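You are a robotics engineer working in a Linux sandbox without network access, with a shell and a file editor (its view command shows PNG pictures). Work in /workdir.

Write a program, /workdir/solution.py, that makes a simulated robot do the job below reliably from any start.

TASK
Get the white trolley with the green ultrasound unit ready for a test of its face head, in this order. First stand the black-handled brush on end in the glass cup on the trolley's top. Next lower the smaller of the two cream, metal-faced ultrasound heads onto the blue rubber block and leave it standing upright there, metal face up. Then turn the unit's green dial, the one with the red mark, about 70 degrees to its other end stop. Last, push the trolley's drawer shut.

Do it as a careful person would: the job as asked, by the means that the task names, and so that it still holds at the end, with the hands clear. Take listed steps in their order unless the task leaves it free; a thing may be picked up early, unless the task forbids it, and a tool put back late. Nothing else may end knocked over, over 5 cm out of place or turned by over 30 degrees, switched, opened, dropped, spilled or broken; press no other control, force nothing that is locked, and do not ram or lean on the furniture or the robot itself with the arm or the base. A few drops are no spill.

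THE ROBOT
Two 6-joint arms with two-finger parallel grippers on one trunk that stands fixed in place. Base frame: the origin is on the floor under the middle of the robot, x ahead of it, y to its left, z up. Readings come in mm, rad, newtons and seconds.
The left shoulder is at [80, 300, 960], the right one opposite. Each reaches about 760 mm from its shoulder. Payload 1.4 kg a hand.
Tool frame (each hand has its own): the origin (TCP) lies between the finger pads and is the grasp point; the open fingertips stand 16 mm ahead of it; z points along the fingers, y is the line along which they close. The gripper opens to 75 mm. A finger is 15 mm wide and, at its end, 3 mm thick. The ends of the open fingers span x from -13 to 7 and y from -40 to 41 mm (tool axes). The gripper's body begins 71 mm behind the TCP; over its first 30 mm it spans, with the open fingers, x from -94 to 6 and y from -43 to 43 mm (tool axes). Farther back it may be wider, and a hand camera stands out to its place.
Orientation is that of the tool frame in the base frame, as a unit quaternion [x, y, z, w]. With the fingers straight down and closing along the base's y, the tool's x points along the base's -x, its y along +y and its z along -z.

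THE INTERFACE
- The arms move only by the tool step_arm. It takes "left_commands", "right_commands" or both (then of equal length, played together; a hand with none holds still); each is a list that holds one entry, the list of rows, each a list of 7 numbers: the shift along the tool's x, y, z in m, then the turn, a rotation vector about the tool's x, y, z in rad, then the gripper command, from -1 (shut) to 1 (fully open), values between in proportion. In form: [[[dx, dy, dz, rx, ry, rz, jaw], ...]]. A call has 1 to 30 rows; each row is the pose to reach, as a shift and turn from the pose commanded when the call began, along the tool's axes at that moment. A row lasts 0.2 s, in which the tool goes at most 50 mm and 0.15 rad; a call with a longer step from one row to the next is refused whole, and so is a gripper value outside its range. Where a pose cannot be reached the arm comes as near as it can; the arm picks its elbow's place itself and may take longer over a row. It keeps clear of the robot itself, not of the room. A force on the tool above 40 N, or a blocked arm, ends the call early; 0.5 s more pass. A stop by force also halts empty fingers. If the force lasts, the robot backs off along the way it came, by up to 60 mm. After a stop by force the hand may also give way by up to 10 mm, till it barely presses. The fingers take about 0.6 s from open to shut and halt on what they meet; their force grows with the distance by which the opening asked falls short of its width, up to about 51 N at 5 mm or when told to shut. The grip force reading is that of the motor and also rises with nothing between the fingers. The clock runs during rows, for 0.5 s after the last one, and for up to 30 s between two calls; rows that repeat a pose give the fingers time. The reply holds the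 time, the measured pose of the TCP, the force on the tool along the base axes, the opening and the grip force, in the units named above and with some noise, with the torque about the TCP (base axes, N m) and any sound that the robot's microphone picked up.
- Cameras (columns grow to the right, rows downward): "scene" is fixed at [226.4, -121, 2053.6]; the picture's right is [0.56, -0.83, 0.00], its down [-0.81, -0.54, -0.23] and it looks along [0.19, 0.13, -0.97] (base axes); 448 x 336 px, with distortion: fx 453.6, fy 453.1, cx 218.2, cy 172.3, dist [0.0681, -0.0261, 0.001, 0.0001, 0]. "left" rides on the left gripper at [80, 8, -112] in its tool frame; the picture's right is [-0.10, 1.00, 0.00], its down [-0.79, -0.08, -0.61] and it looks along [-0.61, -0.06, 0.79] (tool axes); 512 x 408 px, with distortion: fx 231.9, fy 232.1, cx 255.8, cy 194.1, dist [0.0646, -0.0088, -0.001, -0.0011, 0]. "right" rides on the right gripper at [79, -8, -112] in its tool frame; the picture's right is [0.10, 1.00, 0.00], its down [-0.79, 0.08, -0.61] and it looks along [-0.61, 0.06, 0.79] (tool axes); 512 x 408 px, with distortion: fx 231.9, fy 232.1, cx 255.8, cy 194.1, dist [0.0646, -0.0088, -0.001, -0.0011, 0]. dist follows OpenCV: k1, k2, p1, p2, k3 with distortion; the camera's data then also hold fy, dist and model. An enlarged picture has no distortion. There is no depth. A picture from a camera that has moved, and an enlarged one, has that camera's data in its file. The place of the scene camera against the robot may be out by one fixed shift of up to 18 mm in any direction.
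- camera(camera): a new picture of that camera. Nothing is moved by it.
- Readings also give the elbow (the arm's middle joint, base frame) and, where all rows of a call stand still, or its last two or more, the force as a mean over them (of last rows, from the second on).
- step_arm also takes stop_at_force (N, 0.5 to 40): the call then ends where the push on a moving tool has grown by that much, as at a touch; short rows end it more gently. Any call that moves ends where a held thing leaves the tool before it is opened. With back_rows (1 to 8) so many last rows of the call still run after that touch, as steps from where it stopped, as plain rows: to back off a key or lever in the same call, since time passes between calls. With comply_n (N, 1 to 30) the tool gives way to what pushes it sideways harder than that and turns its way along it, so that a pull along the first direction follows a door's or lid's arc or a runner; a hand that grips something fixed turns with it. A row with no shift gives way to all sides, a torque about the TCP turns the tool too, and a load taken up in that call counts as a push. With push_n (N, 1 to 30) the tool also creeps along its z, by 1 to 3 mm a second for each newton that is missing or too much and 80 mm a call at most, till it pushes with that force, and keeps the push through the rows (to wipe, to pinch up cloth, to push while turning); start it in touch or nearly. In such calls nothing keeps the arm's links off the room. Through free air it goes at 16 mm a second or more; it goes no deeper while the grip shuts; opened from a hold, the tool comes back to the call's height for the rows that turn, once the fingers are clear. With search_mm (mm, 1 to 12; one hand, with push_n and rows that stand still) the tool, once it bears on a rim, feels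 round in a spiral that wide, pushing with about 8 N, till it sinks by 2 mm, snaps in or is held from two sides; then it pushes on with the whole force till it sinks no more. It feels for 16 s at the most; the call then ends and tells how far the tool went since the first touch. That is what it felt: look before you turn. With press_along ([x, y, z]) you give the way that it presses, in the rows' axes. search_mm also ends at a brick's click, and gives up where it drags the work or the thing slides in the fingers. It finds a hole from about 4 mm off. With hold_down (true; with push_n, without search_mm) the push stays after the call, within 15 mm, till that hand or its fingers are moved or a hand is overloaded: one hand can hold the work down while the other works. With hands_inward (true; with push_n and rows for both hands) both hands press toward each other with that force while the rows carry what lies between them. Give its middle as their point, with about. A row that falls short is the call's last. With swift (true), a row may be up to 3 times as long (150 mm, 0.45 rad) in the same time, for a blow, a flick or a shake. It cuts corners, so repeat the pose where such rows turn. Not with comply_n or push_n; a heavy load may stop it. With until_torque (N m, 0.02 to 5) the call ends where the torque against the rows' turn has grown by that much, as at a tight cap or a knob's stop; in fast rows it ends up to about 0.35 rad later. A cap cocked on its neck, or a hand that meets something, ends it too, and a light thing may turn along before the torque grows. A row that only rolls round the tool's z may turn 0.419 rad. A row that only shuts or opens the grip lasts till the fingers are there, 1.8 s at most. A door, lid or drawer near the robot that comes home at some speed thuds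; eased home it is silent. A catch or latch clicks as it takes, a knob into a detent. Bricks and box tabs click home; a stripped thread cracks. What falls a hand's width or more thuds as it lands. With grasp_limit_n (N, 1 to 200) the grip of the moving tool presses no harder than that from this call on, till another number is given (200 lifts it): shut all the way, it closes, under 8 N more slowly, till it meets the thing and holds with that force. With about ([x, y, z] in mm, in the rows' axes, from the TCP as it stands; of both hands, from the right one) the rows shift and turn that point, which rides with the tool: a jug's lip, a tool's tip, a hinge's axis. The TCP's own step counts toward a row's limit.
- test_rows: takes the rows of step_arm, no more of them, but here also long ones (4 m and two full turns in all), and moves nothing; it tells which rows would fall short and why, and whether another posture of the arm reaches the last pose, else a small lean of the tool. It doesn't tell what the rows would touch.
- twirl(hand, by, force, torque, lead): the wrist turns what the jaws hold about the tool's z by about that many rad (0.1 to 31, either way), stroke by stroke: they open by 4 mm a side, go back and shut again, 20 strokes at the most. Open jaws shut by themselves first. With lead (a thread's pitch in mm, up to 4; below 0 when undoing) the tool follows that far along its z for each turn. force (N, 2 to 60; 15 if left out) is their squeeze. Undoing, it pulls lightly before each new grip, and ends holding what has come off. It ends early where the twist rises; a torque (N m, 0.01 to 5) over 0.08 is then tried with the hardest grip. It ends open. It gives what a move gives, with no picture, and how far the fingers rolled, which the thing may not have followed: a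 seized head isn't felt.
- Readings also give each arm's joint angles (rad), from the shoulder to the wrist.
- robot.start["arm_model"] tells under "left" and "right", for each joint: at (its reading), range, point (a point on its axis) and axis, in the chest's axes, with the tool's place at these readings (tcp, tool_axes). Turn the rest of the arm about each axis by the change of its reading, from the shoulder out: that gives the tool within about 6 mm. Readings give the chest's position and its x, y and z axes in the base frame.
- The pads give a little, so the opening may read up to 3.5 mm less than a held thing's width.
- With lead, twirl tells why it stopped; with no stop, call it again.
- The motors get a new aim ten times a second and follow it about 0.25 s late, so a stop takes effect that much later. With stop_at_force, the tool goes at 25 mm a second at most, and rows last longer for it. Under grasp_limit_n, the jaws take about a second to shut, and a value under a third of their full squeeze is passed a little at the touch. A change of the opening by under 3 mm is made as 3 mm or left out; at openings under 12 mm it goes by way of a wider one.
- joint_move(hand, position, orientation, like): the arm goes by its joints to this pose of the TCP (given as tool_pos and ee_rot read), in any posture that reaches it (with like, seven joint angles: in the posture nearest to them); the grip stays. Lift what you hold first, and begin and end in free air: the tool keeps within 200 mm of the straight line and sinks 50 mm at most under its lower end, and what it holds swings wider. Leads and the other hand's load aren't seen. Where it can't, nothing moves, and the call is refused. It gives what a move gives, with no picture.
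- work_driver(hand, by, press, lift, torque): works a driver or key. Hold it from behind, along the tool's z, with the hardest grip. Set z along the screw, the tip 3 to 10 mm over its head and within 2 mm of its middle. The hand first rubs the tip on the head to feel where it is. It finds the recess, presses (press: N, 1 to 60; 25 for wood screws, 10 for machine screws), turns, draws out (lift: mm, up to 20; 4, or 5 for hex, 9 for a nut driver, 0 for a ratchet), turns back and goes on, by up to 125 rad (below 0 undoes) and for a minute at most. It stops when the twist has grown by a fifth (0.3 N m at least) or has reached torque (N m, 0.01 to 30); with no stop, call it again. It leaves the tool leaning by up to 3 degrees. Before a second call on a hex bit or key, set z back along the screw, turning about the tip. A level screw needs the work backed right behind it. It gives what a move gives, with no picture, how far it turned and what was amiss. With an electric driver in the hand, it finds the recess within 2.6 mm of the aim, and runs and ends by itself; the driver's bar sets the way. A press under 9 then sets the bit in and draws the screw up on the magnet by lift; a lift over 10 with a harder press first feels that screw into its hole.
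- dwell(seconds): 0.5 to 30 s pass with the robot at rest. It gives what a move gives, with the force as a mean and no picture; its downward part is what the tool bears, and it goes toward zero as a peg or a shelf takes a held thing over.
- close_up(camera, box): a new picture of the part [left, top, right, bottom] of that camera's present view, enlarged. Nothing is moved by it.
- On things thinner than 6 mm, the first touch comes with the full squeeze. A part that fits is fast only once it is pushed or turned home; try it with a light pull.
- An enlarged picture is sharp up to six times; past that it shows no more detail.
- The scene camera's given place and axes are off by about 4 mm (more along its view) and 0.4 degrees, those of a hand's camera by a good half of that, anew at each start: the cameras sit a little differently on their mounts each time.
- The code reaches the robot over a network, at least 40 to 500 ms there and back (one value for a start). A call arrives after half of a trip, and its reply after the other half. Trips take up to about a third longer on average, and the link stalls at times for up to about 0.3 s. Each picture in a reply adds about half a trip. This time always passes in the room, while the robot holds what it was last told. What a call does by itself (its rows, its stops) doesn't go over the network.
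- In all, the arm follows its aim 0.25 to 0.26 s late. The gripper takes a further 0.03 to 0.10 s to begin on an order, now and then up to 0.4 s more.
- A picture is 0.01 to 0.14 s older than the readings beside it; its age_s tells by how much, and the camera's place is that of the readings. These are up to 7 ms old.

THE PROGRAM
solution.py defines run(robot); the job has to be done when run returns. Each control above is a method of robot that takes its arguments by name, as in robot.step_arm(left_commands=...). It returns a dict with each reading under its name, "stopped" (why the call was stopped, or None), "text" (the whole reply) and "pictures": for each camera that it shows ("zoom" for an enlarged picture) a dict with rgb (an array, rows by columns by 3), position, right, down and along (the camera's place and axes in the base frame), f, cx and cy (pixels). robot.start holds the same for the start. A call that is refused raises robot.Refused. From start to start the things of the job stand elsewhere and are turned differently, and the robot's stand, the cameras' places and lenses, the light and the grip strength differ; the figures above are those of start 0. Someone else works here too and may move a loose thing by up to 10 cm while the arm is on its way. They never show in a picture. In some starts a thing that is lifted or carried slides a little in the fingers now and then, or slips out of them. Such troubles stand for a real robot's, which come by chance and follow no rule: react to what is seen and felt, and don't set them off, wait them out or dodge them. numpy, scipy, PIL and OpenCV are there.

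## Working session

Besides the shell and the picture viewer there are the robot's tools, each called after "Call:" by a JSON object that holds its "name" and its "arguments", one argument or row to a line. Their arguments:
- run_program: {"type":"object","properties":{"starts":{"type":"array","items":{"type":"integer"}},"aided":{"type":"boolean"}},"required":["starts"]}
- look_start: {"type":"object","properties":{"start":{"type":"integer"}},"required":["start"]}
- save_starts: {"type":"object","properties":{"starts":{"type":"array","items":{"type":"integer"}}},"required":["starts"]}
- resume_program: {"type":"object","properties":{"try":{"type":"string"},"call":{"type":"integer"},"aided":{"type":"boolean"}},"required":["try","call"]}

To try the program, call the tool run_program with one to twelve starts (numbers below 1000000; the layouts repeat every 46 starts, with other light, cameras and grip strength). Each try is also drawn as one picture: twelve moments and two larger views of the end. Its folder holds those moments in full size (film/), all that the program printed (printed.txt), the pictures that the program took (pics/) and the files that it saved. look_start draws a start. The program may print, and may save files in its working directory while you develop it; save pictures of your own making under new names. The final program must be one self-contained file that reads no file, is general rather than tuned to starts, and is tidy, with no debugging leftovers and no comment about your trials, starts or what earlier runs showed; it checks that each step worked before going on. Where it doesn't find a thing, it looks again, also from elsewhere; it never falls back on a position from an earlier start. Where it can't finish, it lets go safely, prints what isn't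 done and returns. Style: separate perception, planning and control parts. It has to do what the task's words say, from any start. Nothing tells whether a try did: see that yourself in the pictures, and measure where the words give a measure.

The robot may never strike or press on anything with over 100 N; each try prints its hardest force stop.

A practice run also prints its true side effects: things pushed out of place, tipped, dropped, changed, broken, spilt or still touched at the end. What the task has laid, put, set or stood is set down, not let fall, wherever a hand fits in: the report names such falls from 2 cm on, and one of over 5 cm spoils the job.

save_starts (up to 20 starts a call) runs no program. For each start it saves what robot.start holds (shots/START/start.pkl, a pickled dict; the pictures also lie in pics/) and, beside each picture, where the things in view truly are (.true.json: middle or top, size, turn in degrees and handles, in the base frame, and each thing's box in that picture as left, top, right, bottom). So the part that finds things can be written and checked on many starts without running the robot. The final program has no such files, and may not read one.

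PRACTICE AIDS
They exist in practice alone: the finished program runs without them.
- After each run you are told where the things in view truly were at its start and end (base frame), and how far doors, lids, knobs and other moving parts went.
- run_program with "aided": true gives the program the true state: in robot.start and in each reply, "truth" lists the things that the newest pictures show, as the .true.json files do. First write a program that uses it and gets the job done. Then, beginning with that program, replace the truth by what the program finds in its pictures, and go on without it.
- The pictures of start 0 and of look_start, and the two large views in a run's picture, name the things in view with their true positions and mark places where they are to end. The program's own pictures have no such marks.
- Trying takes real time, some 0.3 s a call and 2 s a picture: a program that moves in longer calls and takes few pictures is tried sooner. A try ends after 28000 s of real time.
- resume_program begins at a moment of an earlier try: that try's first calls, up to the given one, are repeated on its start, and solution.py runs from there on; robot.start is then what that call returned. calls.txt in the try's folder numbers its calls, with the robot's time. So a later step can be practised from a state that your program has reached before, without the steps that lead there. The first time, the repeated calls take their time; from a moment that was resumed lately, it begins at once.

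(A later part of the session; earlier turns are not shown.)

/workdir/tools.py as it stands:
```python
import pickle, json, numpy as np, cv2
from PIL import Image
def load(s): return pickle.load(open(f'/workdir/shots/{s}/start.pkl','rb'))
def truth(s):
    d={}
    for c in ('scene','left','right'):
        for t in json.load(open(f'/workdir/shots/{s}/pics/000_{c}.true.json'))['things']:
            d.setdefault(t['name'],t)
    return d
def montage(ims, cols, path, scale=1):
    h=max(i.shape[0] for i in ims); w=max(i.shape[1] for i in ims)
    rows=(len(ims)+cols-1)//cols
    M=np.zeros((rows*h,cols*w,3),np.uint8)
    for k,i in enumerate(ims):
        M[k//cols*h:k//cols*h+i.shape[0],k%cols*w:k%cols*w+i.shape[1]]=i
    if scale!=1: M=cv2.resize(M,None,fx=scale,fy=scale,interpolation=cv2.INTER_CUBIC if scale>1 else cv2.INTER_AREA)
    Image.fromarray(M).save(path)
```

```bash
cd /workdir; python3 -c "
from tools import *
montage([load(s)['pictures']['scene']['rgb'] for s in range(12,28)],4,'tmp/a.png',1)
montage([load(s)['pictures']['scene']['rgb'] for s in range(28,46)],5,'tmp/b.png',0.85)
for s in range(30,46):
    t=truth(s)
    def g(n):
        x=t.get(n)
        return None if x is None else (x['centre'],x.get('yaw',x.get('now')))
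    print(s,'brush',g('mask brush'),'cup',g('stick cup'),'head',g('face ultrasound head'),'blk',g('test block'),'dial',g('ultrasound unit head dial'),'drw',g('white trolley drawer'))
for s in range(46):
    st=load(s); p=st['pictures']['scene']
    print(s,p['position'],p['along'].round(2),p['f'],p['rgb'].shape, st['chest position'], st['left_tool_pos'], st['right_tool_pos'],st['pictures']['left']['f'])
" | sed 's/\.0\b//g'
```

```text
30 brush ([476, -27, 770], 131) cup ([478, 242, 810], 123) head ([378, 81, 834], -135) blk ([410, 170, 783], -135) dial ([660, -146, 853], 0) drw ([505, -61, 671], 100)
31 brush ([680, -213, 770], 146) cup ([555, 190, 810], 40) head ([449, 11, 834], -135) blk ([481, 99, 783], -135) dial ([731, -217, 853], 0) drw ([576, -131, 671], 100)
32 brush ([628, -178, 770], 133) cup ([477, 251, 810], -135) head ([378, 81, 834], -135) blk ([410, 170, 783], -135) dial ([660, -146, 853], 0) drw ([505, -61, 671], 100)
33 brush ([578, -97, 770], 140) cup ([495, 235, 810], -82) head ([378, 81, 834], -135) blk ([410, 170, 783], -135) dial ([660, -146, 853], 0) drw ([505, -61, 671], 100)
34 brush ([557, -93, 770], 120) cup ([477, 251, 810], -135) head ([378, 81, 834], -135) blk ([410, 170, 783], -135) dial ([660, -146, 853], 0) drw ([505, -61, 671], 100)
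35 brush ([576, -125, 770], -34) cup ([478, 262, 810], 140) head ([378, 81, 834], -135) blk ([410, 170, 783], -135) dial ([660, -146, 853], 0) drw ([505, -61, 671], 100)
36 brush ([574, -178, 770], -39) cup ([491, 173, 810], 47) head ([421, -30, 834], 139) blk ([410, 99, 783], -135) dial ([660, -217, 853], 0) drw ([505, -131, 671], 100)
37 brush ([546, -87, 770], -45) cup ([506, 240, 810], -143) head ([378, 81, 834], -135) blk ([410, 170, 783], -135) dial ([660, -146, 853], 0) drw ([505, -61, 671], 100)
38 brush ([546, -157, 770], -45) cup ([490, 152, 810], 137) head ([437, -34, 834], 127) blk ([410, 99, 783], -135) dial ([660, -217, 853], 0) drw ([505, -131, 671], 100)
39 brush ([543, -63, 770], 137) cup ([494, 233, 810], -47) head ([444, 30, 834], -132) blk ([410, 170, 783], -135) dial ([660, -146, 853], 0) drw ([505, -61, 671], 100)
40 brush ([538, -59, 770], 143) cup ([494, 240, 810], 74) head ([378, 81, 834], -135) blk ([410, 170, 783], -135) dial ([660, -146, 853], 0) drw ([505, -61, 671], 100)
41 brush ([527, -82, 770], -45) cup ([513, 223, 810], 46) head ([414, 46, 834], -135) blk ([445, 134, 783], -135) dial ([695, -181, 853], 0) drw ([540, -96, 671], 100)
42 brush ([502, -33, 770], 138) cup ([489, 250, 810], 42) head ([349, 103, 834], 44) blk ([410, 170, 783], -135) dial ([660, -146, 853], 0) drw ([505, -61, 671], 100)
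43 brush ([582, -107, 770], 127) cup ([477, 251, 810], -135) head ([423, 30, 834], -44) blk ([410, 170, 783], -135) dial ([660, -146, 853], 0) drw ([505, -61, 671], 100)
44 brush ([629, -169, 770], -30) cup ([513, 216, 810], -135) head ([479, -14, 834], -25) blk ([445, 134, 783], -135) dial ([695, -181, 853], 0) drw ([540, -96, 671], 100)
45 brush ([546, -87, 770], -45) cup ([481, 262, 810], 150) head ([425, 32, 834], 62) blk ([410, 170, 783], -135) dial ([660, -146, 853], 0) drw ([505, -61, 671], 100)
0 [ 226.4 -121.  2053.6] [ 0.19  0.13 -0.97] 453.6 (336, 448, 3) [-0.1, 0.2, 960] [395.7, 300.1, 887.1] [397.1, -299.3, 884.1] 231.9
1 [ 1.3000e+00 -1.2800e+02  2.0002e+03] [ 0.37  0.14 -0.92] 453.6 (336, 448, 3) [0, 0.2, 960.1] [396.7, 302.8, 885.7] [399, -299.4, 884.1] 231.9
2 [ 166.6  -54.  1682.2] [ 0.31  0.04 -0.95] 407.4 (336, 448, 3) [-0, -0, 959.9] [398.9, 299.3, 885.2] [397.3, -299.8, 884.3] 231.9
3 [-415.8 -871.8 1925.3] [ 0.55  0.55 -0.63] 453.6 (336, 448, 3) [0.1, -0.2, 959.9] [398.4, 297.1, 884.8] [397, -302.7, 883] 231.9
4 [ 295.5 -180.1 1691.9] [ 0.17  0.29 -0.94] 315 (336, 448, 3) [0.1, -0.1, 960.1] [396.6, 300.2, 885.4] [397.4, -299.3, 884.2] 231.9
5 [ -605.7 -1289.8  2117.1] [ 0.51  0.65 -0.57] 453.6 (336, 448, 3) [0.1, -0.1, 960] [396.8, 297, 885.1] [395.4, -300, 884.2] 231.9
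6 [ 287.2   22.2 1708.1] [ 0.13  0.02 -0.99] 389.8 (336, 448, 3) [0.1, 0, 960] [394.4, 300.1, 889.3] [397.1, -300.8, 884.1] 231.9
7 [ 373.  -182.5 1691.9] [ 0.03  0.31 -0.95] 318 (336, 448, 3) [0, -0, 959.9] [397.2, 301.5, 885] [397.4, -303.6, 884.3] 231.9
8 [ 319.8 -148.3 1701.7] [ 0.15  0.18 -0.97] 353.8 (336, 448, 3) [-0.1, 0.1, 960] [397.6, 303.1, 885.6] [399, -303.4, 885.1] 231.9
9 [ 331.8 -155.3 1695.4] [ 0.11  0.28 -0.95] 311.2 (336, 448, 3) [0.1, 0.1, 960] [395.9, 303.2, 888.1] [396.6, -303.5, 884.5] 231.9
10 [ 362.7 -213.  1681.5] [ 0.05  0.35 -0.94] 313.3 (336, 448, 3) [-0.2, -0.1, 960] [398.5, 300.6, 885.1] [397.1, -303, 884.5] 231.9
11 [ -912.6 -1048.9  2117.8] [ 0.65  0.5  -0.56] 453.6 (336, 448, 3) [0, 0.1, 960] [396.5, 302.8, 885.2] [396.1, -303.2, 884.3] 231.9
12 [ 151.9   22.3 1674.3] [ 0.32  0.01 -0.95] 438.7 (336, 448, 3) [-0.1, 0.2, 959.8] [396.7, 300.7, 885.7] [398.1, -301.9, 884.3] 231.9
13 [ 256.2 -163.4 1693.3] [ 0.26  0.2  -0.95] 369.3 (336, 448, 3) [-0, 0.1, 960] [398.5, 299, 885.1] [397.4, -303.2, 884.6] 231.9
14 [ 409.3 -108.  1716.9] [-0.03  0.16 -0.99] 308.3 (336, 448, 3) [0, -0.1, 960.1] [398.9, 299.5, 885.1] [397.6, -303.2, 884.3] 231.9
15 [ 864.4 -494.3 1459.5] [-0.37  0.78 -0.5 ] 453.6 (336, 448, 3) [0.1, -0, 960] [304.7, 300, 884.5] [393.4, -301.2, 884.3] 231.9
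16 [1025.  -458.7 1883. ] [-0.42  0.59 -0.69] 453.6 (336, 448, 3) [0.1, 0, 959.9] [307.2, 300.7, 885] [395.8, -300.4, 884.5] 231.9
17 [ 313.2 -239.7 1656.8] [ 0.14  0.39 -0.91] 316.9 (336, 448, 3) [0, 0.1, 960] [399, 302.5, 885.5] [398, -299.3, 884.3] 231.9
18 [  79.3 -607.2 1335.8] [ 0.52  0.7  -0.49] 378 (336, 448, 3) [-0, -0.1, 960] [399.5, 297.4, 885.9] [397.1, -302.6, 884.6] 231.9
19 [ 776.9 -647.9 1881.1] [-0.2   0.7  -0.69] 453.6 (336, 448, 3) [-0, 0, 960] [304.7, 298.2, 888.8] [397.5, -302.9, 884.1] 231.9
20 [ 284.3  -82.4 1728.2] [ 0.18  0.09 -0.98] 367 (336, 448, 3) [-0.2, -0.3, 960] [393.4, 300.9, 889.6] [397.1, -300.9, 884.7] 231.9
21 [ 488.5 -410.2 2002.7] [-0.07  0.39 -0.92] 453.6 (336, 448, 3) [-0.1, 0, 959.9] [397.6, 298.9, 885.4] [396.6, -299.5, 884.2] 231.9
22 [ -609.6 -1288.7  2101.6] [ 0.51  0.65 -0.56] 453.6 (336, 448, 3) [-0.1, 0.1, 960] [397.8, 303.2, 885.6] [397.1, -299.3, 884.4] 231.9
23 [ 197.9 -174.9 1652.7] [ 0.33  0.28 -0.9 ] 359.4 (336, 448, 3) [0.1, -0.2, 960] [393.2, 301.7, 890.7] [395.2, -299.4, 885.2] 231.9
24 [ 555.7 -610.3 1464.3] [-0.04  0.87 -0.5 ] 453.6 (336, 448, 3) [-0, 0, 960.2] [305.7, 300.8, 884.4] [395.7, -302.9, 884.4] 231.9
25 [ 143.9  -38.1 1669.5] [ 0.36  0.1  -0.93] 400.9 (336, 448, 3) [-0.2, 0.1, 959.9] [397.7, 303.3, 885.3] [397.1, -299.4, 884.5] 231.9
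26 [ -373.9 -2151.3  2208.3] [ 0.3   0.83 -0.48] 453.6 (336, 448, 3) [-0, 0.1, 960.1] [398.4, 299.7, 885.3] [398, -299.6, 884.4] 231.9
27 [ 214.5  -97.7 1679.6] [ 0.3   0.19 -0.94] 375.6 (336, 448, 3) [-0, -0, 960.1] [396.7, 297.8, 884.4] [397.4, -299.4, 884.2] 231.9
28 [ 204.  -119.  1681.6] [ 0.38  0.14 -0.92] 379 (336, 448, 3) [-0.1, -0, 959.9] [396.9, 296.9, 885.7] [396.2, -302.7, 884.4] 231.9
29 [-261.6 -665.4 1536. ] [ 0.59  0.63 -0.51] 453.6 (336, 448, 3) [-0.1, 0, 959.9] [399.1, 302.8, 886] [398.2, -302.2, 884.5] 231.9
30 [ 321.2  -70.  1705.8] [ 0.14  0.14 -0.98] 348.1 (336, 448, 3) [0, -0.2, 960.1] [399.3, 299.3, 885.1] [397.3, -303.1, 884.3] 231.9
31 [ 228.7  -86.5 1708.1] [ 0.33  0.1  -0.94] 387.5 (336, 448, 3) [-0.1, 0, 959.9] [396.3, 300.4, 885.2] [398.3, -299.6, 884.4] 231.9
32 [ 298.3 -373.4 2040.9] [ 0.11  0.37 -0.92] 453.6 (336, 448, 3) [0, 0.1, 960.2] [397.3, 302.8, 885] [396, -299.9, 884.3] 231.9
33 [ 302.8 -215.3 1658.9] [ 0.16  0.35 -0.92] 315.3 (336, 448, 3) [0.1, -0.1, 959.9] [398.8, 298.7, 885] [397, -303.2, 884.1] 231.9
34 [ 177.9  -74.2 1678.5] [ 0.33  0.15 -0.93] 380.4 (336, 448, 3) [0, 0.1, 959.9] [397.4, 302.9, 885.8] [397.6, -302.5, 884.4] 231.9
35 [ 260.  -257.3 1663.3] [ 0.22  0.4  -0.89] 330.9 (336, 448, 3) [-0, -0.1, 960.1] [397.7, 300.2, 885.6] [393.4, -302.5, 884.3] 231.9
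36 [ 114.4   -9.9 1663.9] [ 0.38 -0.   -0.93] 435.7 (336, 448, 3) [0.1, -0.1, 959.9] [398.2, 302.9, 885.6] [396.4, -302.9, 884.5] 231.9
37 [ 251.6  -94.4 2036.7] [ 0.18  0.11 -0.98] 453.6 (336, 448, 3) [0.1, -0.1, 959.9] [401.1, 302.6, 900.5] [397.1, -299.6, 884.3] 231.9
38 [ -485.  -1011.2  1703.4] [ 0.59  0.64 -0.49] 453.6 (336, 448, 3) [-0, -0.1, 960.1] [396.8, 299.7, 885.1] [396.2, -299, 884.3] 231.9
39 [ 350.3 -131.4 1688. ] [ 0.08  0.24 -0.97] 311.6 (336, 448, 3) [0.1, -0.1, 960.2] [396.4, 297.3, 884.4] [396.2, -299.5, 884.2] 231.9
40 [ 244.3 -110.  2036.9] [ 0.18  0.13 -0.98] 453.6 (336, 448, 3) [0, -0, 960.1] [396.5, 299.4, 885.7] [399.1, -299.1, 884.7] 231.9
41 [ -708.  -1302.1  2017.8] [ 0.57  0.64 -0.52] 453.6 (336, 448, 3) [0, 0.1, 960] [397.3, 301.5, 885.3] [398.4, -300.8, 884.3] 231.9
42 [ 363.8 -108.  1703.3] [ 0.05  0.2  -0.98] 296.7 (336, 448, 3) [0, -0, 960] [398.3, 298.2, 884.6] [397.4, -303.1, 882.8] 231.9
43 [ 190.5  -61.3 1687.1] [ 0.31  0.14 -0.94] 380.2 (336, 448, 3) [-0.1, 0, 960] [397.4, 298.5, 885.1] [397.5, -299.6, 884.5] 231.9
44 [  85.8 -931.2 1549.4] [ 0.32  0.8  -0.52] 453.6 (336, 448, 3) [-0.1, -0, 960] [396.6, 300.4, 885.6] [398, -303, 884.4] 231.9
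45 [ 188.    -3.1 1689.8] [ 0.29  0.06 -0.96] 398.9 (336, 448, 3) [-0.2, -0, 959.9] [398.6, 299.7, 885.2] [397.3, -302.5, 884.4] 231.9
```

View /workdir/tmp/a.png

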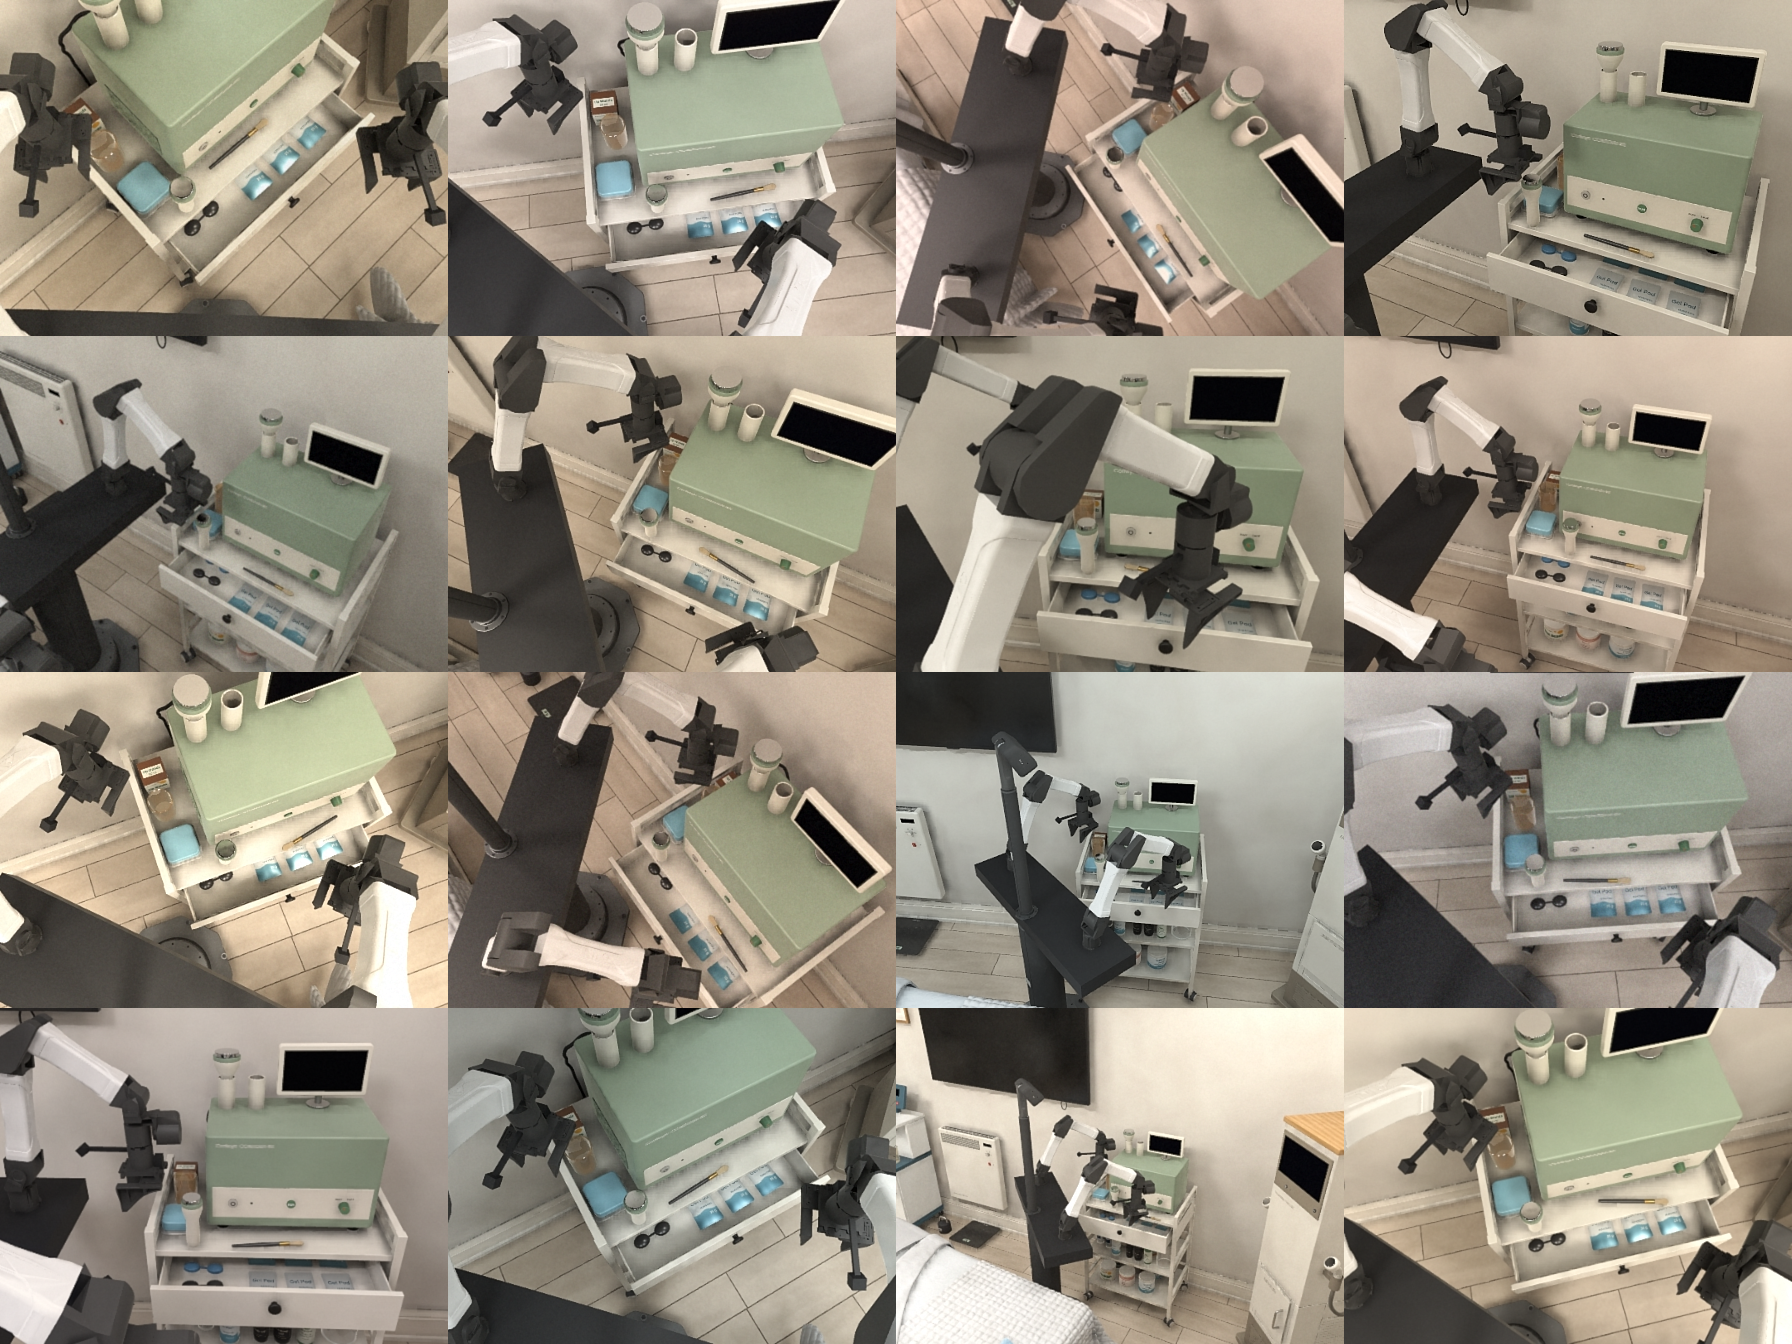

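View /workdir/tmp/b.png

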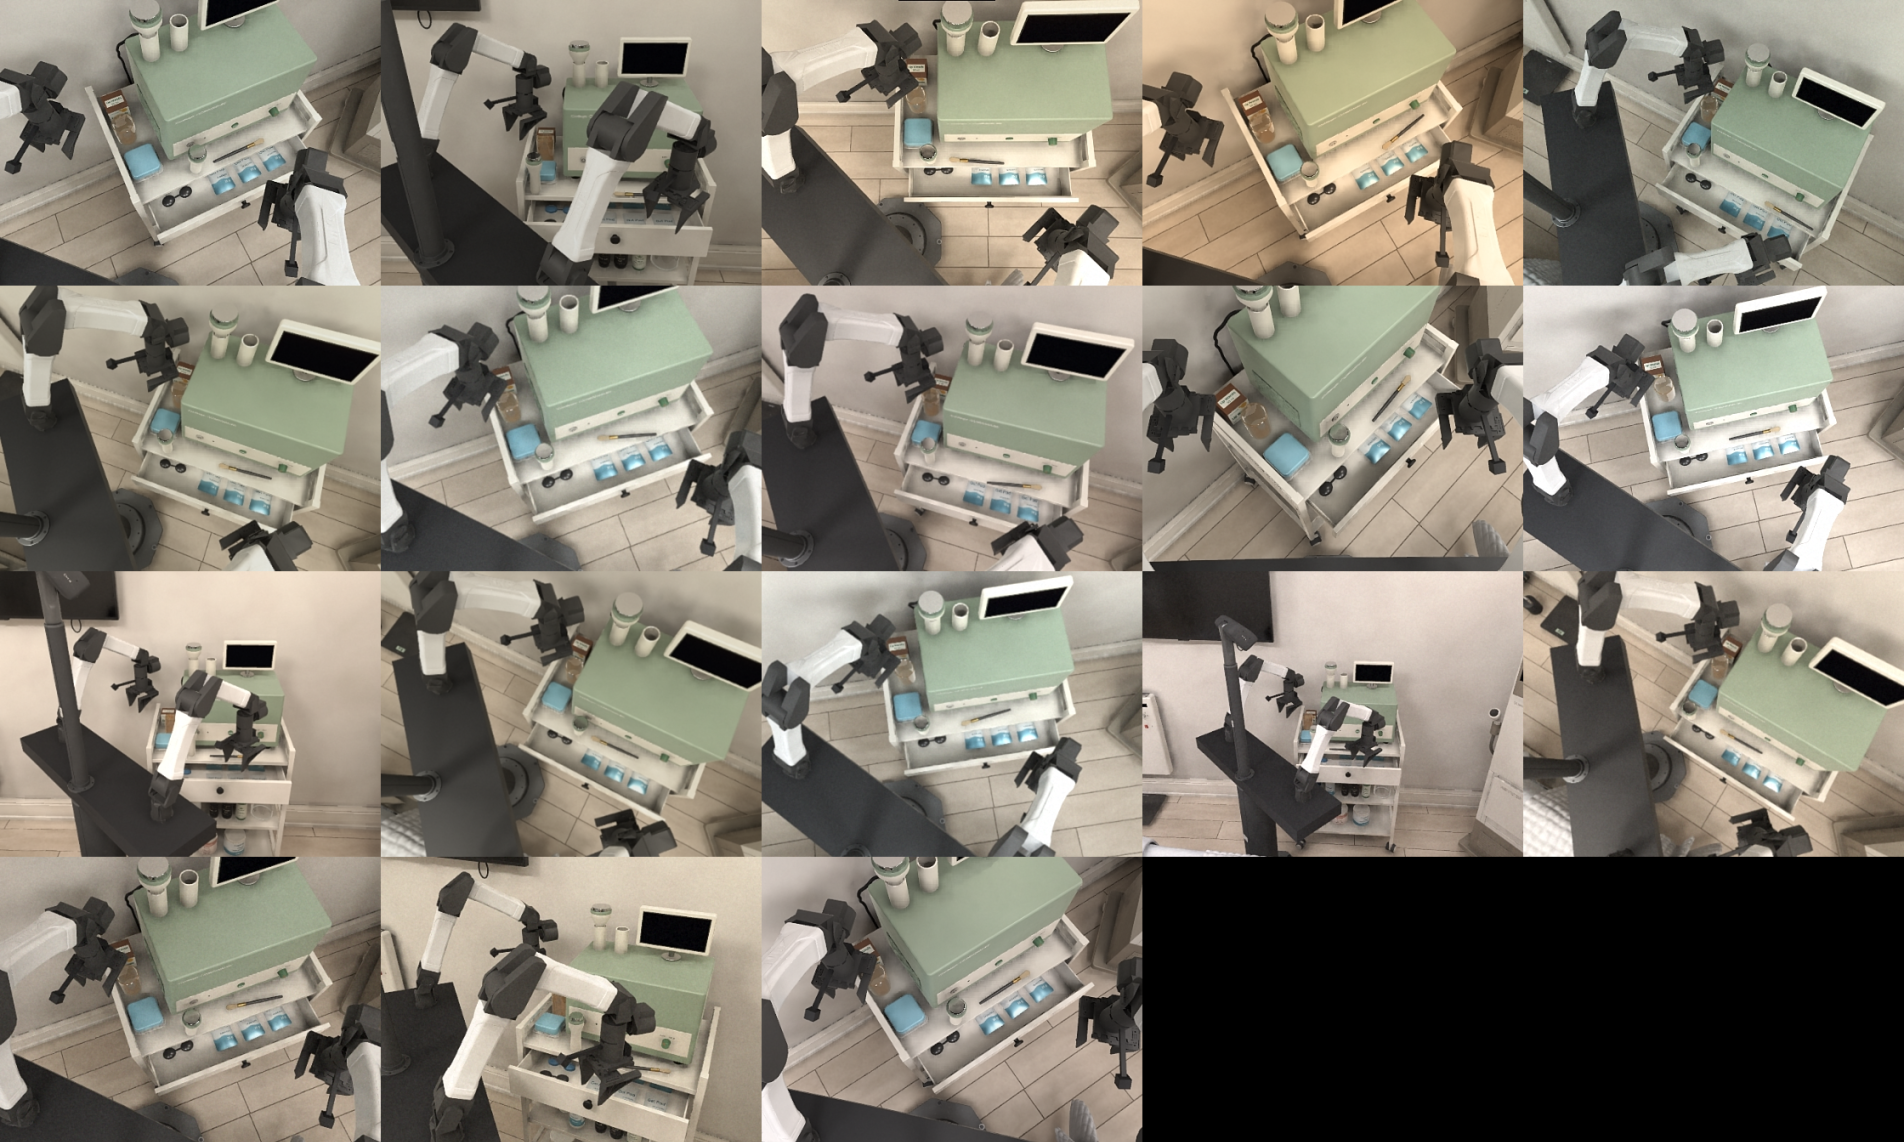

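```bash
cd /workdir; cat > solution.py <<'E'
import numpy as np, pickle
def run(robot):
    out=[]
    tr=robot.start.get('truth')
    print(type(tr), tr if not isinstance(tr,list) else tr[:2])
    sc=robot.start['pictures']['scene']
    def proj(p):
        d=np.array(p)-sc['position']
        z=d@sc['along']
        return np.array([sc['cx']+sc['f']*(d@sc['right'])/z, sc['cy']+sc['f']*(d@sc['down'])/z])
    things={t['name']:t for t in (tr if isinstance(tr,list) else tr['things'])}
    for n in ['ultrasound unit head dial','face ultrasound head','stick cup','mask brush','test block']:
        if n not in things: continue
        c=proj(things[n]['centre'])
        r=robot.close_up(camera='scene',box=[int(c[0]-40),int(c[1]-30),int(c[0]+40),int(c[1]+30)])
        print({k:(v if k!='rgb' else v.shape) for k,v in r['pictures']['zoom'].items()})
        out.append(r)
    print(r['text']); print(r.keys())
    c=proj(things['white trolley drawer']['centre']+np.array([0,0,180]))
    for dx in (-1,0):
        for dy in (-1,0):
            l=int(np.clip(c[0]+dx*160,0,448-160)); t=int(np.clip(c[1]+dy*120,0,336-120))
            out.append(robot.close_up(camera='scene',box=[l,t,l+160,t+120]))
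    r=robot.close_up(camera='left',box=[0,0,512,408]); out.append(r)
    print({k:(v if k!='rgb' else v.shape) for k,v in r['pictures']['zoom'].items()})
    r=robot.close_up(camera='right',box=[128,100,384,300]); out.append(r)
    print({k:(v if k!='rgb' else v.shape) for k,v in r['pictures']['zoom'].items()})
    pickle.dump([robot.start]+out,open('rec.pkl','wb'))
E
```

```text
(no output)
```

Call:
{"name": "run_program", "arguments": {
  "starts": [24,0,15],
  "aided": true
}}

```text
start 24: the program ran to its end; ended at 2 s after 11 calls; force stops 0; side effects: none; picture: runs/005_start24/film.png
truly, at the start (base frame, mm): mask brush middle [640.0, 275.0, 770.0], turned 6.0 degrees; stick cup middle [425.0, 459.0, 810.0], turned 180.0 degrees; face ultrasound head middle [460.0, 275.0, 834.0], turned -90.0 degrees; test block middle [420.0, 360.0, 783.0], turned -90.0 degrees; ultrasound unit head dial middle [820.0, 314.0, 853.0], turned to 0.0 degrees (shut 0.0, open 70.0); white trolley drawer middle [650.0, 264.0, 671.0], slid to 100.0 (shut 0.0, open 270.0); ultrasound unit power button middle [555.0, 323.0, 857.0], slid to -0.0 (shut 0.0, open 2.0); eye shield middle [479.0, 324.0, 654.0], turned -4.0 degrees; eye shield middle [481.0, 256.0, 654.0], turned 4.0 degrees; lip wands box middle [415.0, 560.0, 796.0], turned 0.0 degrees; ultrasound unit start button middle [695.0, 323.0, 857.0], slid to -0.0 (shut 0.0, open 2.0); body ultrasound head middle [535.0, 510.0, 1106.0], turned -90.0 degrees; gel pad sachet middle [634.0, 259.0, 651.0], turned -1.0 degrees; gel pad sachet middle [635.0, 394.0, 651.0], turned -1.0 degrees; ultrasound unit middle [695.0, 455.0, 979.0], turned 0.0 degrees; skin prep bottle middle [405.0, 375.0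, 481.0], turned -42.0 degrees
truly, at the end (base frame, mm): mask brush middle [640.0, 275.0, 770.0], turned 6.0 degrees; stick cup middle [425.0, 459.0, 810.0], turned 180.0 degrees; face ultrasound head middle [460.0, 275.0, 834.0], turned -90.0 degrees; test block middle [420.0, 360.0, 783.0], turned -90.0 degrees; ultrasound unit head dial middle [820.0, 314.0, 853.0], turned to 0.0 degrees (shut 0.0, open 70.0); white trolley drawer middle [650.0, 264.0, 671.0], slid to 100.0 (shut 0.0, open 270.0); ultrasound unit power button middle [555.0, 323.0, 857.0], slid to -0.0 (shut 0.0, open 2.0); eye shield middle [479.0, 324.0, 654.0], turned -4.0 degrees; eye shield middle [481.0, 256.0, 654.0], turned 4.0 degrees; lip wands box middle [415.0, 560.0, 796.0], turned 0.0 degrees; ultrasound unit start button middle [695.0, 323.0, 857.0], slid to -0.0 (shut 0.0, open 2.0); body ultrasound head middle [535.0, 510.0, 1106.0], turned -90.0 degrees; gel pad sachet middle [634.0, 259.0, 651.0], turned -1.0 degrees; gel pad sachet middle [635.0, 394.0, 651.0], turned -1.0 degrees; ultrasound unit middle [695.0, 455.0, 979.0], turned 0.0 degrees; skin prep bottle middle [405.0, 375.0, 481.0], turned -42.0 degrees
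truly, parts that move: ultrasound unit head dial turns from 0 (shut) to 70 (open) degrees: 0 at the start, 0 to 0 on the way, 0 at the end; white trolley drawer slides from 0 (shut) to 270 (open) mm: 100 at the start, 100 to 100 on the way, 100 at the end; ultrasound unit power button slides from 0 (shut) to 2 (open) mm: -0 at the start, -0 to -0 on the way, -0 at the end; ultrasound unit start button slides from 0 (shut) to 2 (open) mm: -0 at the start, -0 to -0 on the way, -0 at the end
<class 'list'> [{'name': 'mask brush', 'centre': [640.0, 275.0, 770.0], 'size': [175.0, 17.0, 11.0], 'yaw': 6.0, 'tilt': 0, 'foot_top_z': [765.0, 776.0]}, {'name': 'stick cup', 'centre': [425.0, 459.0, 810.0], 'size': [64.0, 62.0, 90.0], 'yaw': 180.0, 'tilt': 0, 'foot_top_z': [765.0, 855.0]}]
{'position': array([ 555.7, -610.3, 1464.3]), 'right': array([0.9991, 0.0415, 0.    ]), 'down': array([ 0.0208, -0.4998, -0.8659]), 'along': array([-0.036 ,  0.8651, -0.5003]), 'f': 2522.4, 'cx': -465.4, 'cy': 1.7, 'age_s': 0.049, 'rgb': (333, 448, 3)}
{'position': array([ 555.7, -610.3, 1464.3]), 'right': array([0.9991, 0.0415, 0.    ]), 'down': array([ 0.0208, -0.4998, -0.8659]), 'along': array([-0.036 ,  0.8651, -0.5003]), 'f': 2518.9, 'cx': 363.7, 'cy': -65.2, 'age_s': 0.085, 'rgb': (333, 448, 3)}
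{'position': array([ 555.7, -610.3, 1464.3]), 'right': array([0.9991, 0.0415, 0.    ]), 'down': array([ 0.0208, -0.4998, -0.8659]), 'along': array([-0.036 ,  0.8651, -0.5003]), 'f': 2515.4, 'cx': 396.5, 'cy': 112.5, 'age_s': 0.065, 'rgb': (333, 448, 3)}
{'position': array([ 555.7, -610.3, 1464.3]), 'right': array([0.9991, 0.0415, 0.    ]), 'down': array([ 0.0208, -0.4998, -0.8659]), 'along': array([-0.036 ,  0.8651, -0.5003]), 'f': 2522.4, 'cx': -46.5, 'cy': -192.4, 'age_s': 0.101, 'rgb': (333, 448, 3)}
{'position': array([ 555.7, -610.3, 1464.3]), 'right': array([0.9991, 0.0415, 0.    ]), 'down': array([ 0.0208, -0.4998, -0.8659]), 'along': array([-0.036 ,  0.8651, -0.5003]), 'f': 2518.9, 'cx': 430.0, 'cy': -48.3, 'age_s': 0.091, 'rgb': (333, 448, 3)}
5.55 times; it has an f, cx and cy of its own
dict_keys(['stopped', 'text', '5.55 times; it has an f, cx and cy of its own', 'truth', 'pictures'])
{'position': array([226.2, 307.7, 996.5]), 'right': array([0.103 , 0.9946, 0.005 ]), 'down': array([ 0.7853, -0.0843,  0.6133]), 'along': array([ 0.6104, -0.0592, -0.7899]), 'f': 242.6, 'cx': 254.9, 'cy': 194.9, 'age_s': 0.038, 'rgb': (410, 512, 3)}
{'position': array([ 317.2, -309.6,  997.2]), 'right': array([-0.097 ,  0.9953, -0.0094]), 'down': array([0.7889, 0.0826, 0.6089]), 'along': array([ 0.6068,  0.0517, -0.7932]), 'f': 472.1, 'cx': 255.1, 'cy': 192.9, 'age_s': 0.028, 'rgb': (410, 512, 3)}

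start 0: the program ran to its end; ended at 4 s after 11 calls; force stops 0; side effects: none; picture: runs/005_start0/film.png
truly, at the start (base frame, mm): mask brush middle [591.0, -117.0, 770.0], turned 139.0 degrees; stick cup middle [477.0, 251.0, 810.0], turned -135.0 degrees; face ultrasound head middle [378.0, 81.0, 834.0], turned -135.0 degrees; test block middle [410.0, 170.0, 783.0], turned -135.0 degrees; ultrasound unit head dial middle [660.0, -146.0, 853.0], turned to 0.0 degrees (shut 0.0, open 70.0); white trolley drawer middle [505.0, -61.0, 671.0], slid to 100.0 (shut 0.0, open 270.0); lip wands box middle [548.0, 315.0, 796.0], turned -45.0 degrees; ultrasound unit power button middle [479.0, 48.0, 857.0], slid to -0.0 (shut 0.0, open 2.0); ultrasound unit start button middle [578.0, -51.0, 857.0], slid to -0.0 (shut 0.0, open 2.0); eye shield middle [426.0, 103.0, 654.0], turned -49.0 degrees; ultrasound unit cord middle [687.0, 326.0, 763.0]; body ultrasound head middle [598.0, 194.0, 1106.0], turned -135.0 degrees; gel pad sachet middle [556.0, -120.0, 651.0], turned -42.0 degrees; eye shield middle [379.0, 53.0, 654.0], turned -41.0 degrees; gel pad sachet middle [624.0, -188.0, 651.0], turned -42.0 degrees; gel pad sachet middle [489.0, -53.0, 651.0], turned -46.0 degrees
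truly, at the end (base frame, mm): mask brush middle [591.0, -117.0, 770.0], turned 139.0 degrees; stick cup middle [477.0, 251.0, 810.0], turned -135.0 degrees; face ultrasound head middle [378.0, 81.0, 834.0], turned -135.0 degrees; test block middle [410.0, 170.0, 783.0], turned -135.0 degrees; ultrasound unit head dial middle [660.0, -146.0, 853.0], turned to 0.0 degrees (shut 0.0, open 70.0); white trolley drawer middle [505.0, -61.0, 671.0], slid to 100.0 (shut 0.0, open 270.0); lip wands box middle [548.0, 315.0, 796.0], turned -45.0 degrees; ultrasound unit power button middle [479.0, 48.0, 857.0], slid to -0.0 (shut 0.0, open 2.0); ultrasound unit start button middle [578.0, -51.0, 857.0], slid to -0.0 (shut 0.0, open 2.0); eye shield middle [426.0, 103.0, 654.0], turned -49.0 degrees; ultrasound unit cord middle [687.0, 326.0, 763.0]; body ultrasound head middle [598.0, 194.0, 1106.0], turned -135.0 degrees; gel pad sachet middle [556.0, -120.0, 651.0], turned -42.0 degrees; eye shield middle [379.0, 53.0, 654.0], turned -41.0 degrees; gel pad sachet middle [624.0, -188.0, 651.0], turned -42.0 degrees; gel pad sachet middle [489.0, -53.0, 651.0], turned -46.0 degrees
truly, parts that move: ultrasound unit head dial turns from 0 (shut) to 70 (open) degrees: 0 at the start, 0 to 0 on the way, 0 at the end; white trolley drawer slides from 0 (shut) to 270 (open) mm: 100 at the start, 100 to 100 on the way, 100 at the end; ultrasound unit power button slides from 0 (shut) to 2 (open) mm: -0 at the start, -0 to -0 on the way, -0 at the end; ultrasound unit start button slides from 0 (shut) to 2 (open) mm: -0 at the start, -0 to -0 on the way, -0 at the end
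<class 'list'> [{'name': 'mask brush', 'centre': [591.0, -117.0, 770.0], 'size': [175.0, 17.0, 11.0], 'yaw': 139.0, 'tilt': 0, 'foot_top_z': [765.0, 776.0]}, {'name': 'stick cup', 'centre': [477.0, 251.0, 810.0], 'size': [64.0, 62.0, 90.0], 'yaw': -135.0, 'tilt': 0, 'foot_top_z': [765.0, 855.0]}]
{'position': array([ 226.4, -121. , 2053.6]), 'right': array([ 0.5571, -0.8305,  0.    ]), 'down': array([-0.8081, -0.542 , -0.2307]), 'along': array([ 0.1916,  0.1285, -0.973 ]), 'f': 2518.9, 'cx': -300.0, 'cy': 290.1, 'age_s': 0.098, 'rgb': (333, 448, 3)}
{'position': array([ 226.4, -121. , 2053.6]), 'right': array([ 0.5571, -0.8305,  0.    ]), 'down': array([-0.8081, -0.542 , -0.2307]), 'along': array([ 0.1916,  0.1285, -0.973 ]), 'f': 2515.4, 'cx': 396.5, 'cy': 68.1, 'age_s': 0.083, 'rgb': (333, 448, 3)}
{'position': array([ 226.4, -121. , 2053.6]), 'right': array([ 0.5571, -0.8305,  0.    ]), 'down': array([-0.8081, -0.542 , -0.2307]), 'along': array([ 0.1916,  0.1285, -0.973 ]), 'f': 2515.4, 'cx': 551.2, 'cy': 395.4, 'age_s': 0.088, 'rgb': (333, 448, 3)}
{'position': array([ 226.4, -121. , 2053.6]), 'right': array([ 0.5571, -0.8305,  0.    ]), 'down': array([-0.8081, -0.542 , -0.2307]), 'along': array([ 0.1916,  0.1285, -0.973 ]), 'f': 2515.4, 'cx': -151.0, 'cy': 167.9, 'age_s': 0.094, 'rgb': (333, 448, 3)}
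{'position': array([ 226.4, -121. , 2053.6]), 'right': array([ 0.5571, -0.8305,  0.    ]), 'down': array([-0.8081, -0.542 , -0.2307]), 'along': array([ 0.1916,  0.1285, -0.973 ]), 'f': 2515.4, 'cx': 496.1, 'cy': 195.8, 'age_s': 0.099, 'rgb': (333, 448, 3)}
5.55 times; it has an f, cx and cy of its own
dict_keys(['stopped', 'text', '5.55 times; it has an f, cx and cy of its own', 'truth', 'pictures'])
{'position': array([316.8, 307. , 999.9]), 'right': array([0.105 , 0.9944, 0.0057]), 'down': array([ 0.7892, -0.0868,  0.608 ]), 'along': array([ 0.6051, -0.0594, -0.7939]), 'f': 242.6, 'cx': 254.9, 'cy': 194.9, 'age_s': 0.083, 'rgb': (410, 512, 3)}
{'position': array([ 318.4, -307. ,  997. ]), 'right': array([-0.1108,  0.9938, -0.0044]), 'down': array([0.7854, 0.0903, 0.6124]), 'along': array([ 0.609 ,  0.0643, -0.7905]), 'f': 472.1, 'cx': 255.1, 'cy': 192.9, 'age_s': 0.079, 'rgb': (410, 512, 3)}

start 15: the program ran to its end; ended at 4 s after 11 calls; force stops 0; side effects: none; picture: runs/005_start15/film.png
truly, at the start (base frame, mm): mask brush middle [607.0, 326.0, 770.0], turned -2.0 degrees; stick cup middle [387.0, 527.0, 810.0], turned 88.0 degrees; face ultrasound head middle [384.0, 322.0, 834.0], turned 179.0 degrees; test block middle [370.0, 410.0, 783.0], turned -90.0 degrees; ultrasound unit head dial middle [770.0, 364.0, 853.0], turned to 0.0 degrees (shut 0.0, open 70.0); white trolley drawer middle [600.0, 314.0, 671.0], slid to 100.0 (shut 0.0, open 270.0); ultrasound unit power button middle [505.0, 373.0, 857.0], slid to -0.0 (shut 0.0, open 2.0); eye shield middle [431.0, 306.0, 654.0], turned 4.0 degrees; eye shield middle [429.0, 374.0, 654.0], turned -4.0 degrees; lip wands box middle [365.0, 610.0, 796.0], turned 0.0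 degrees; ultrasound unit start button middle [645.0, 373.0, 857.0], slid to -0.0 (shut 0.0, open 2.0); gel pad sachet middle [584.0, 309.0, 651.0], turned -1.0 degrees; gel pad sachet middle [585.0, 444.0, 651.0], turned -1.0 degrees; body ultrasound head middle [485.0, 560.0, 1106.0], turned -90.0 degrees; ultrasound unit middle [645.0, 505.0, 979.0], turned 0.0 degrees; skin prep bottle middle [355.0, 425.0, 481.0], turned -42.0 degrees
truly, at the end (base frame, mm): mask brush middle [607.0, 326.0, 770.0], turned -2.0 degrees; stick cup middle [387.0, 527.0, 810.0], turned 88.0 degrees; face ultrasound head middle [384.0, 322.0, 834.0], turned 179.0 degrees; test block middle [370.0, 410.0, 783.0], turned -90.0 degrees; ultrasound unit head dial middle [770.0, 364.0, 853.0], turned to 0.0 degrees (shut 0.0, open 70.0); white trolley drawer middle [600.0, 314.0, 671.0], slid to 100.0 (shut 0.0, open 270.0); ultrasound unit power button middle [505.0, 373.0, 857.0], slid to -0.0 (shut 0.0, open 2.0); eye shield middle [431.0, 306.0, 654.0], turned 4.0 degrees; eye shield middle [429.0, 374.0, 654.0], turned -4.0 degrees; lip wands box middle [365.0, 610.0, 796.0], turned 0.0 degrees; ultrasound unit start button middle [645.0, 373.0, 857.0], slid to -0.0 (shut 0.0, open 2.0); gel pad sachet middle [584.0, 309.0, 651.0], turned -1.0 degrees; gel pad sachet middle [585.0, 444.0, 651.0], turned -1.0 degrees; body ultrasound head middle [485.0, 560.0, 1106.0], turned -90.0 degrees; ultrasound unit middle [645.0, 505.0, 979.0], turned 0.0 degrees; skin prep bottle middle [355.0, 425.0, 481.0], turned -42.0 degrees
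truly, parts that move: ultrasound unit head dial turns from 0 (shut) to 70 (open) degrees: 0 at the start, 0 to 0 on the way, 0 at the end; white trolley drawer slides from 0 (shut) to 270 (open) mm: 100 at the start, 100 to 100 on the way, 100 at the end; ultrasound unit power button slides from 0 (shut) to 2 (open) mm: -0 at the start, -0 to -0 on the way, -0 at the end; ultrasound unit start button slides from 0 (shut) to 2 (open) mm: -0 at the start, -0 to -0 on the way, -0 at the end
<class 'list'> [{'name': 'mask brush', 'centre': [607.0, 326.0, 770.0], 'size': [175.0, 17.0, 11.0], 'yaw': -2.0, 'tilt': 0, 'foot_top_z': [765.0, 776.0]}, {'name': 'stick cup', 'centre': [387.0, 527.0, 810.0], 'size': [64.0, 62.0, 90.0], 'yaw': 88.0, 'tilt': 0, 'foot_top_z': [765.0, 855.0]}]
{'position': array([ 864.4, -494.3, 1459.5]), 'right': array([0.903 , 0.4297, 0.    ]), 'down': array([ 0.2131, -0.4477, -0.8684]), 'along': array([-0.3732,  0.7841, -0.4959]), 'f': 2518.9, 'cx': -474.9, 'cy': -135.8, 'age_s': 0.078, 'rgb': (333, 448, 3)}
{'position': array([ 864.4, -494.3, 1459.5]), 'right': array([0.903 , 0.4297, 0.    ]), 'down': array([ 0.2131, -0.4477, -0.8684]), 'along': array([-0.3732,  0.7841, -0.4959]), 'f': 2515.4, 'cx': 413.2, 'cy': 1.7, 'age_s': 0.066, 'rgb': (333, 448, 3)}
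{'position': array([ 864.4, -494.3, 1459.5]), 'right': array([0.903 , 0.4297, 0.    ]), 'down': array([ 0.2131, -0.4477, -0.8684]), 'along': array([-0.3732,  0.7841, -0.4959]), 'f': 2515.4, 'cx': 214.1, 'cy': 156.9, 'age_s': 0.054, 'rgb': (333, 448, 3)}
{'position': array([ 864.4, -494.3, 1459.5]), 'right': array([0.903 , 0.4297, 0.    ]), 'down': array([ 0.2131, -0.4477, -0.8684]), 'along': array([-0.3732,  0.7841, -0.4959]), 'f': 2525.8, 'cx': -52.3, 'cy': -242.8, 'age_s': 0.108, 'rgb': (333, 448, 3)}
{'position': array([ 864.4, -494.3, 1459.5]), 'right': array([0.903 , 0.4297, 0.    ]), 'down': array([ 0.2131, -0.4477, -0.8684]), 'along': array([-0.3732,  0.7841, -0.4959]), 'f': 2515.4, 'cx': 346.8, 'cy': 12.7, 'age_s': 0.086, 'rgb': (333, 448, 3)}
5.55 times; it has an f, cx and cy of its own
dict_keys(['stopped', 'text', '5.55 times; it has an f, cx and cy of its own', 'truth', 'pictures'])
{'position': array([225.6, 307.5, 997. ]), 'right': array([0.1061, 0.9944, 0.0061]), 'down': array([ 0.7859, -0.0877,  0.6121]), 'along': array([ 0.6093, -0.0602, -0.7907]), 'f': 242.6, 'cx': 254.9, 'cy': 194.9, 'age_s': 0.03, 'rgb': (410, 512, 3)}
{'position': array([ 316.3, -309.3,  997.9]), 'right': array([-0.0981,  0.9951,  0.0035]), 'down': array([0.7945, 0.0762, 0.6025]), 'along': array([ 0.5993,  0.0618, -0.7981]), 'f': 472.1, 'cx': 255.1, 'cy': 192.9, 'age_s': 0.033, 'rgb': (410, 512, 3)}
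```

```bash
cd /workdir; ls runs/005_start24 runs/005_start24/*/ | head -60; python3 -c "
from tools import *
r=pickle.load(open('runs/005_start24/rec.pkl','rb'))
r2=pickle.load(open('runs/005_start15/rec.pkl','rb'))
r3=pickle.load(open('runs/005_start0/rec.pkl','rb'))
montage([x['pictures']['zoom']['rgb'] for x in r[1:5]+r2[1:5]+r3[1:5]],4,'tmp/a.png',1)
montage([x['pictures']['zoom']['rgb'] for x in [r[6],r[8],r[7],r[9]]],2,'tmp/b.png',1.5)
"
```

```text
runs/005_start24:
calls.txt
film
film.png
pics
printed.txt
rec.pkl
solution.py

runs/005_start24/film/:
00_0s.png
01_0s.png
02_0s.png
03_0s.png
04_0s.png
05_0s.png
06_2s.png
07_2s.png
08_2s.png
09_2s.png
10_2s.png
11_2s.png

runs/005_start24/pics/:
000_left.json
000_left.png
000_right.json
000_right.png
000_scene.json
000_scene.png
001_zoom.json
001_zoom.png
002_zoom.json
002_zoom.png
003_zoom.json
003_zoom.png
004_zoom.json
004_zoom.png
005_zoom.json
005_zoom.png
006_zoom.json
006_zoom.png
007_zoom.json
007_zoom.png
008_zoom.json
008_zoom.png
009_zoom.json
009_zoom.png
010_zoom.json
010_zoom.png
011_zoom.json
011_zoom.png
```

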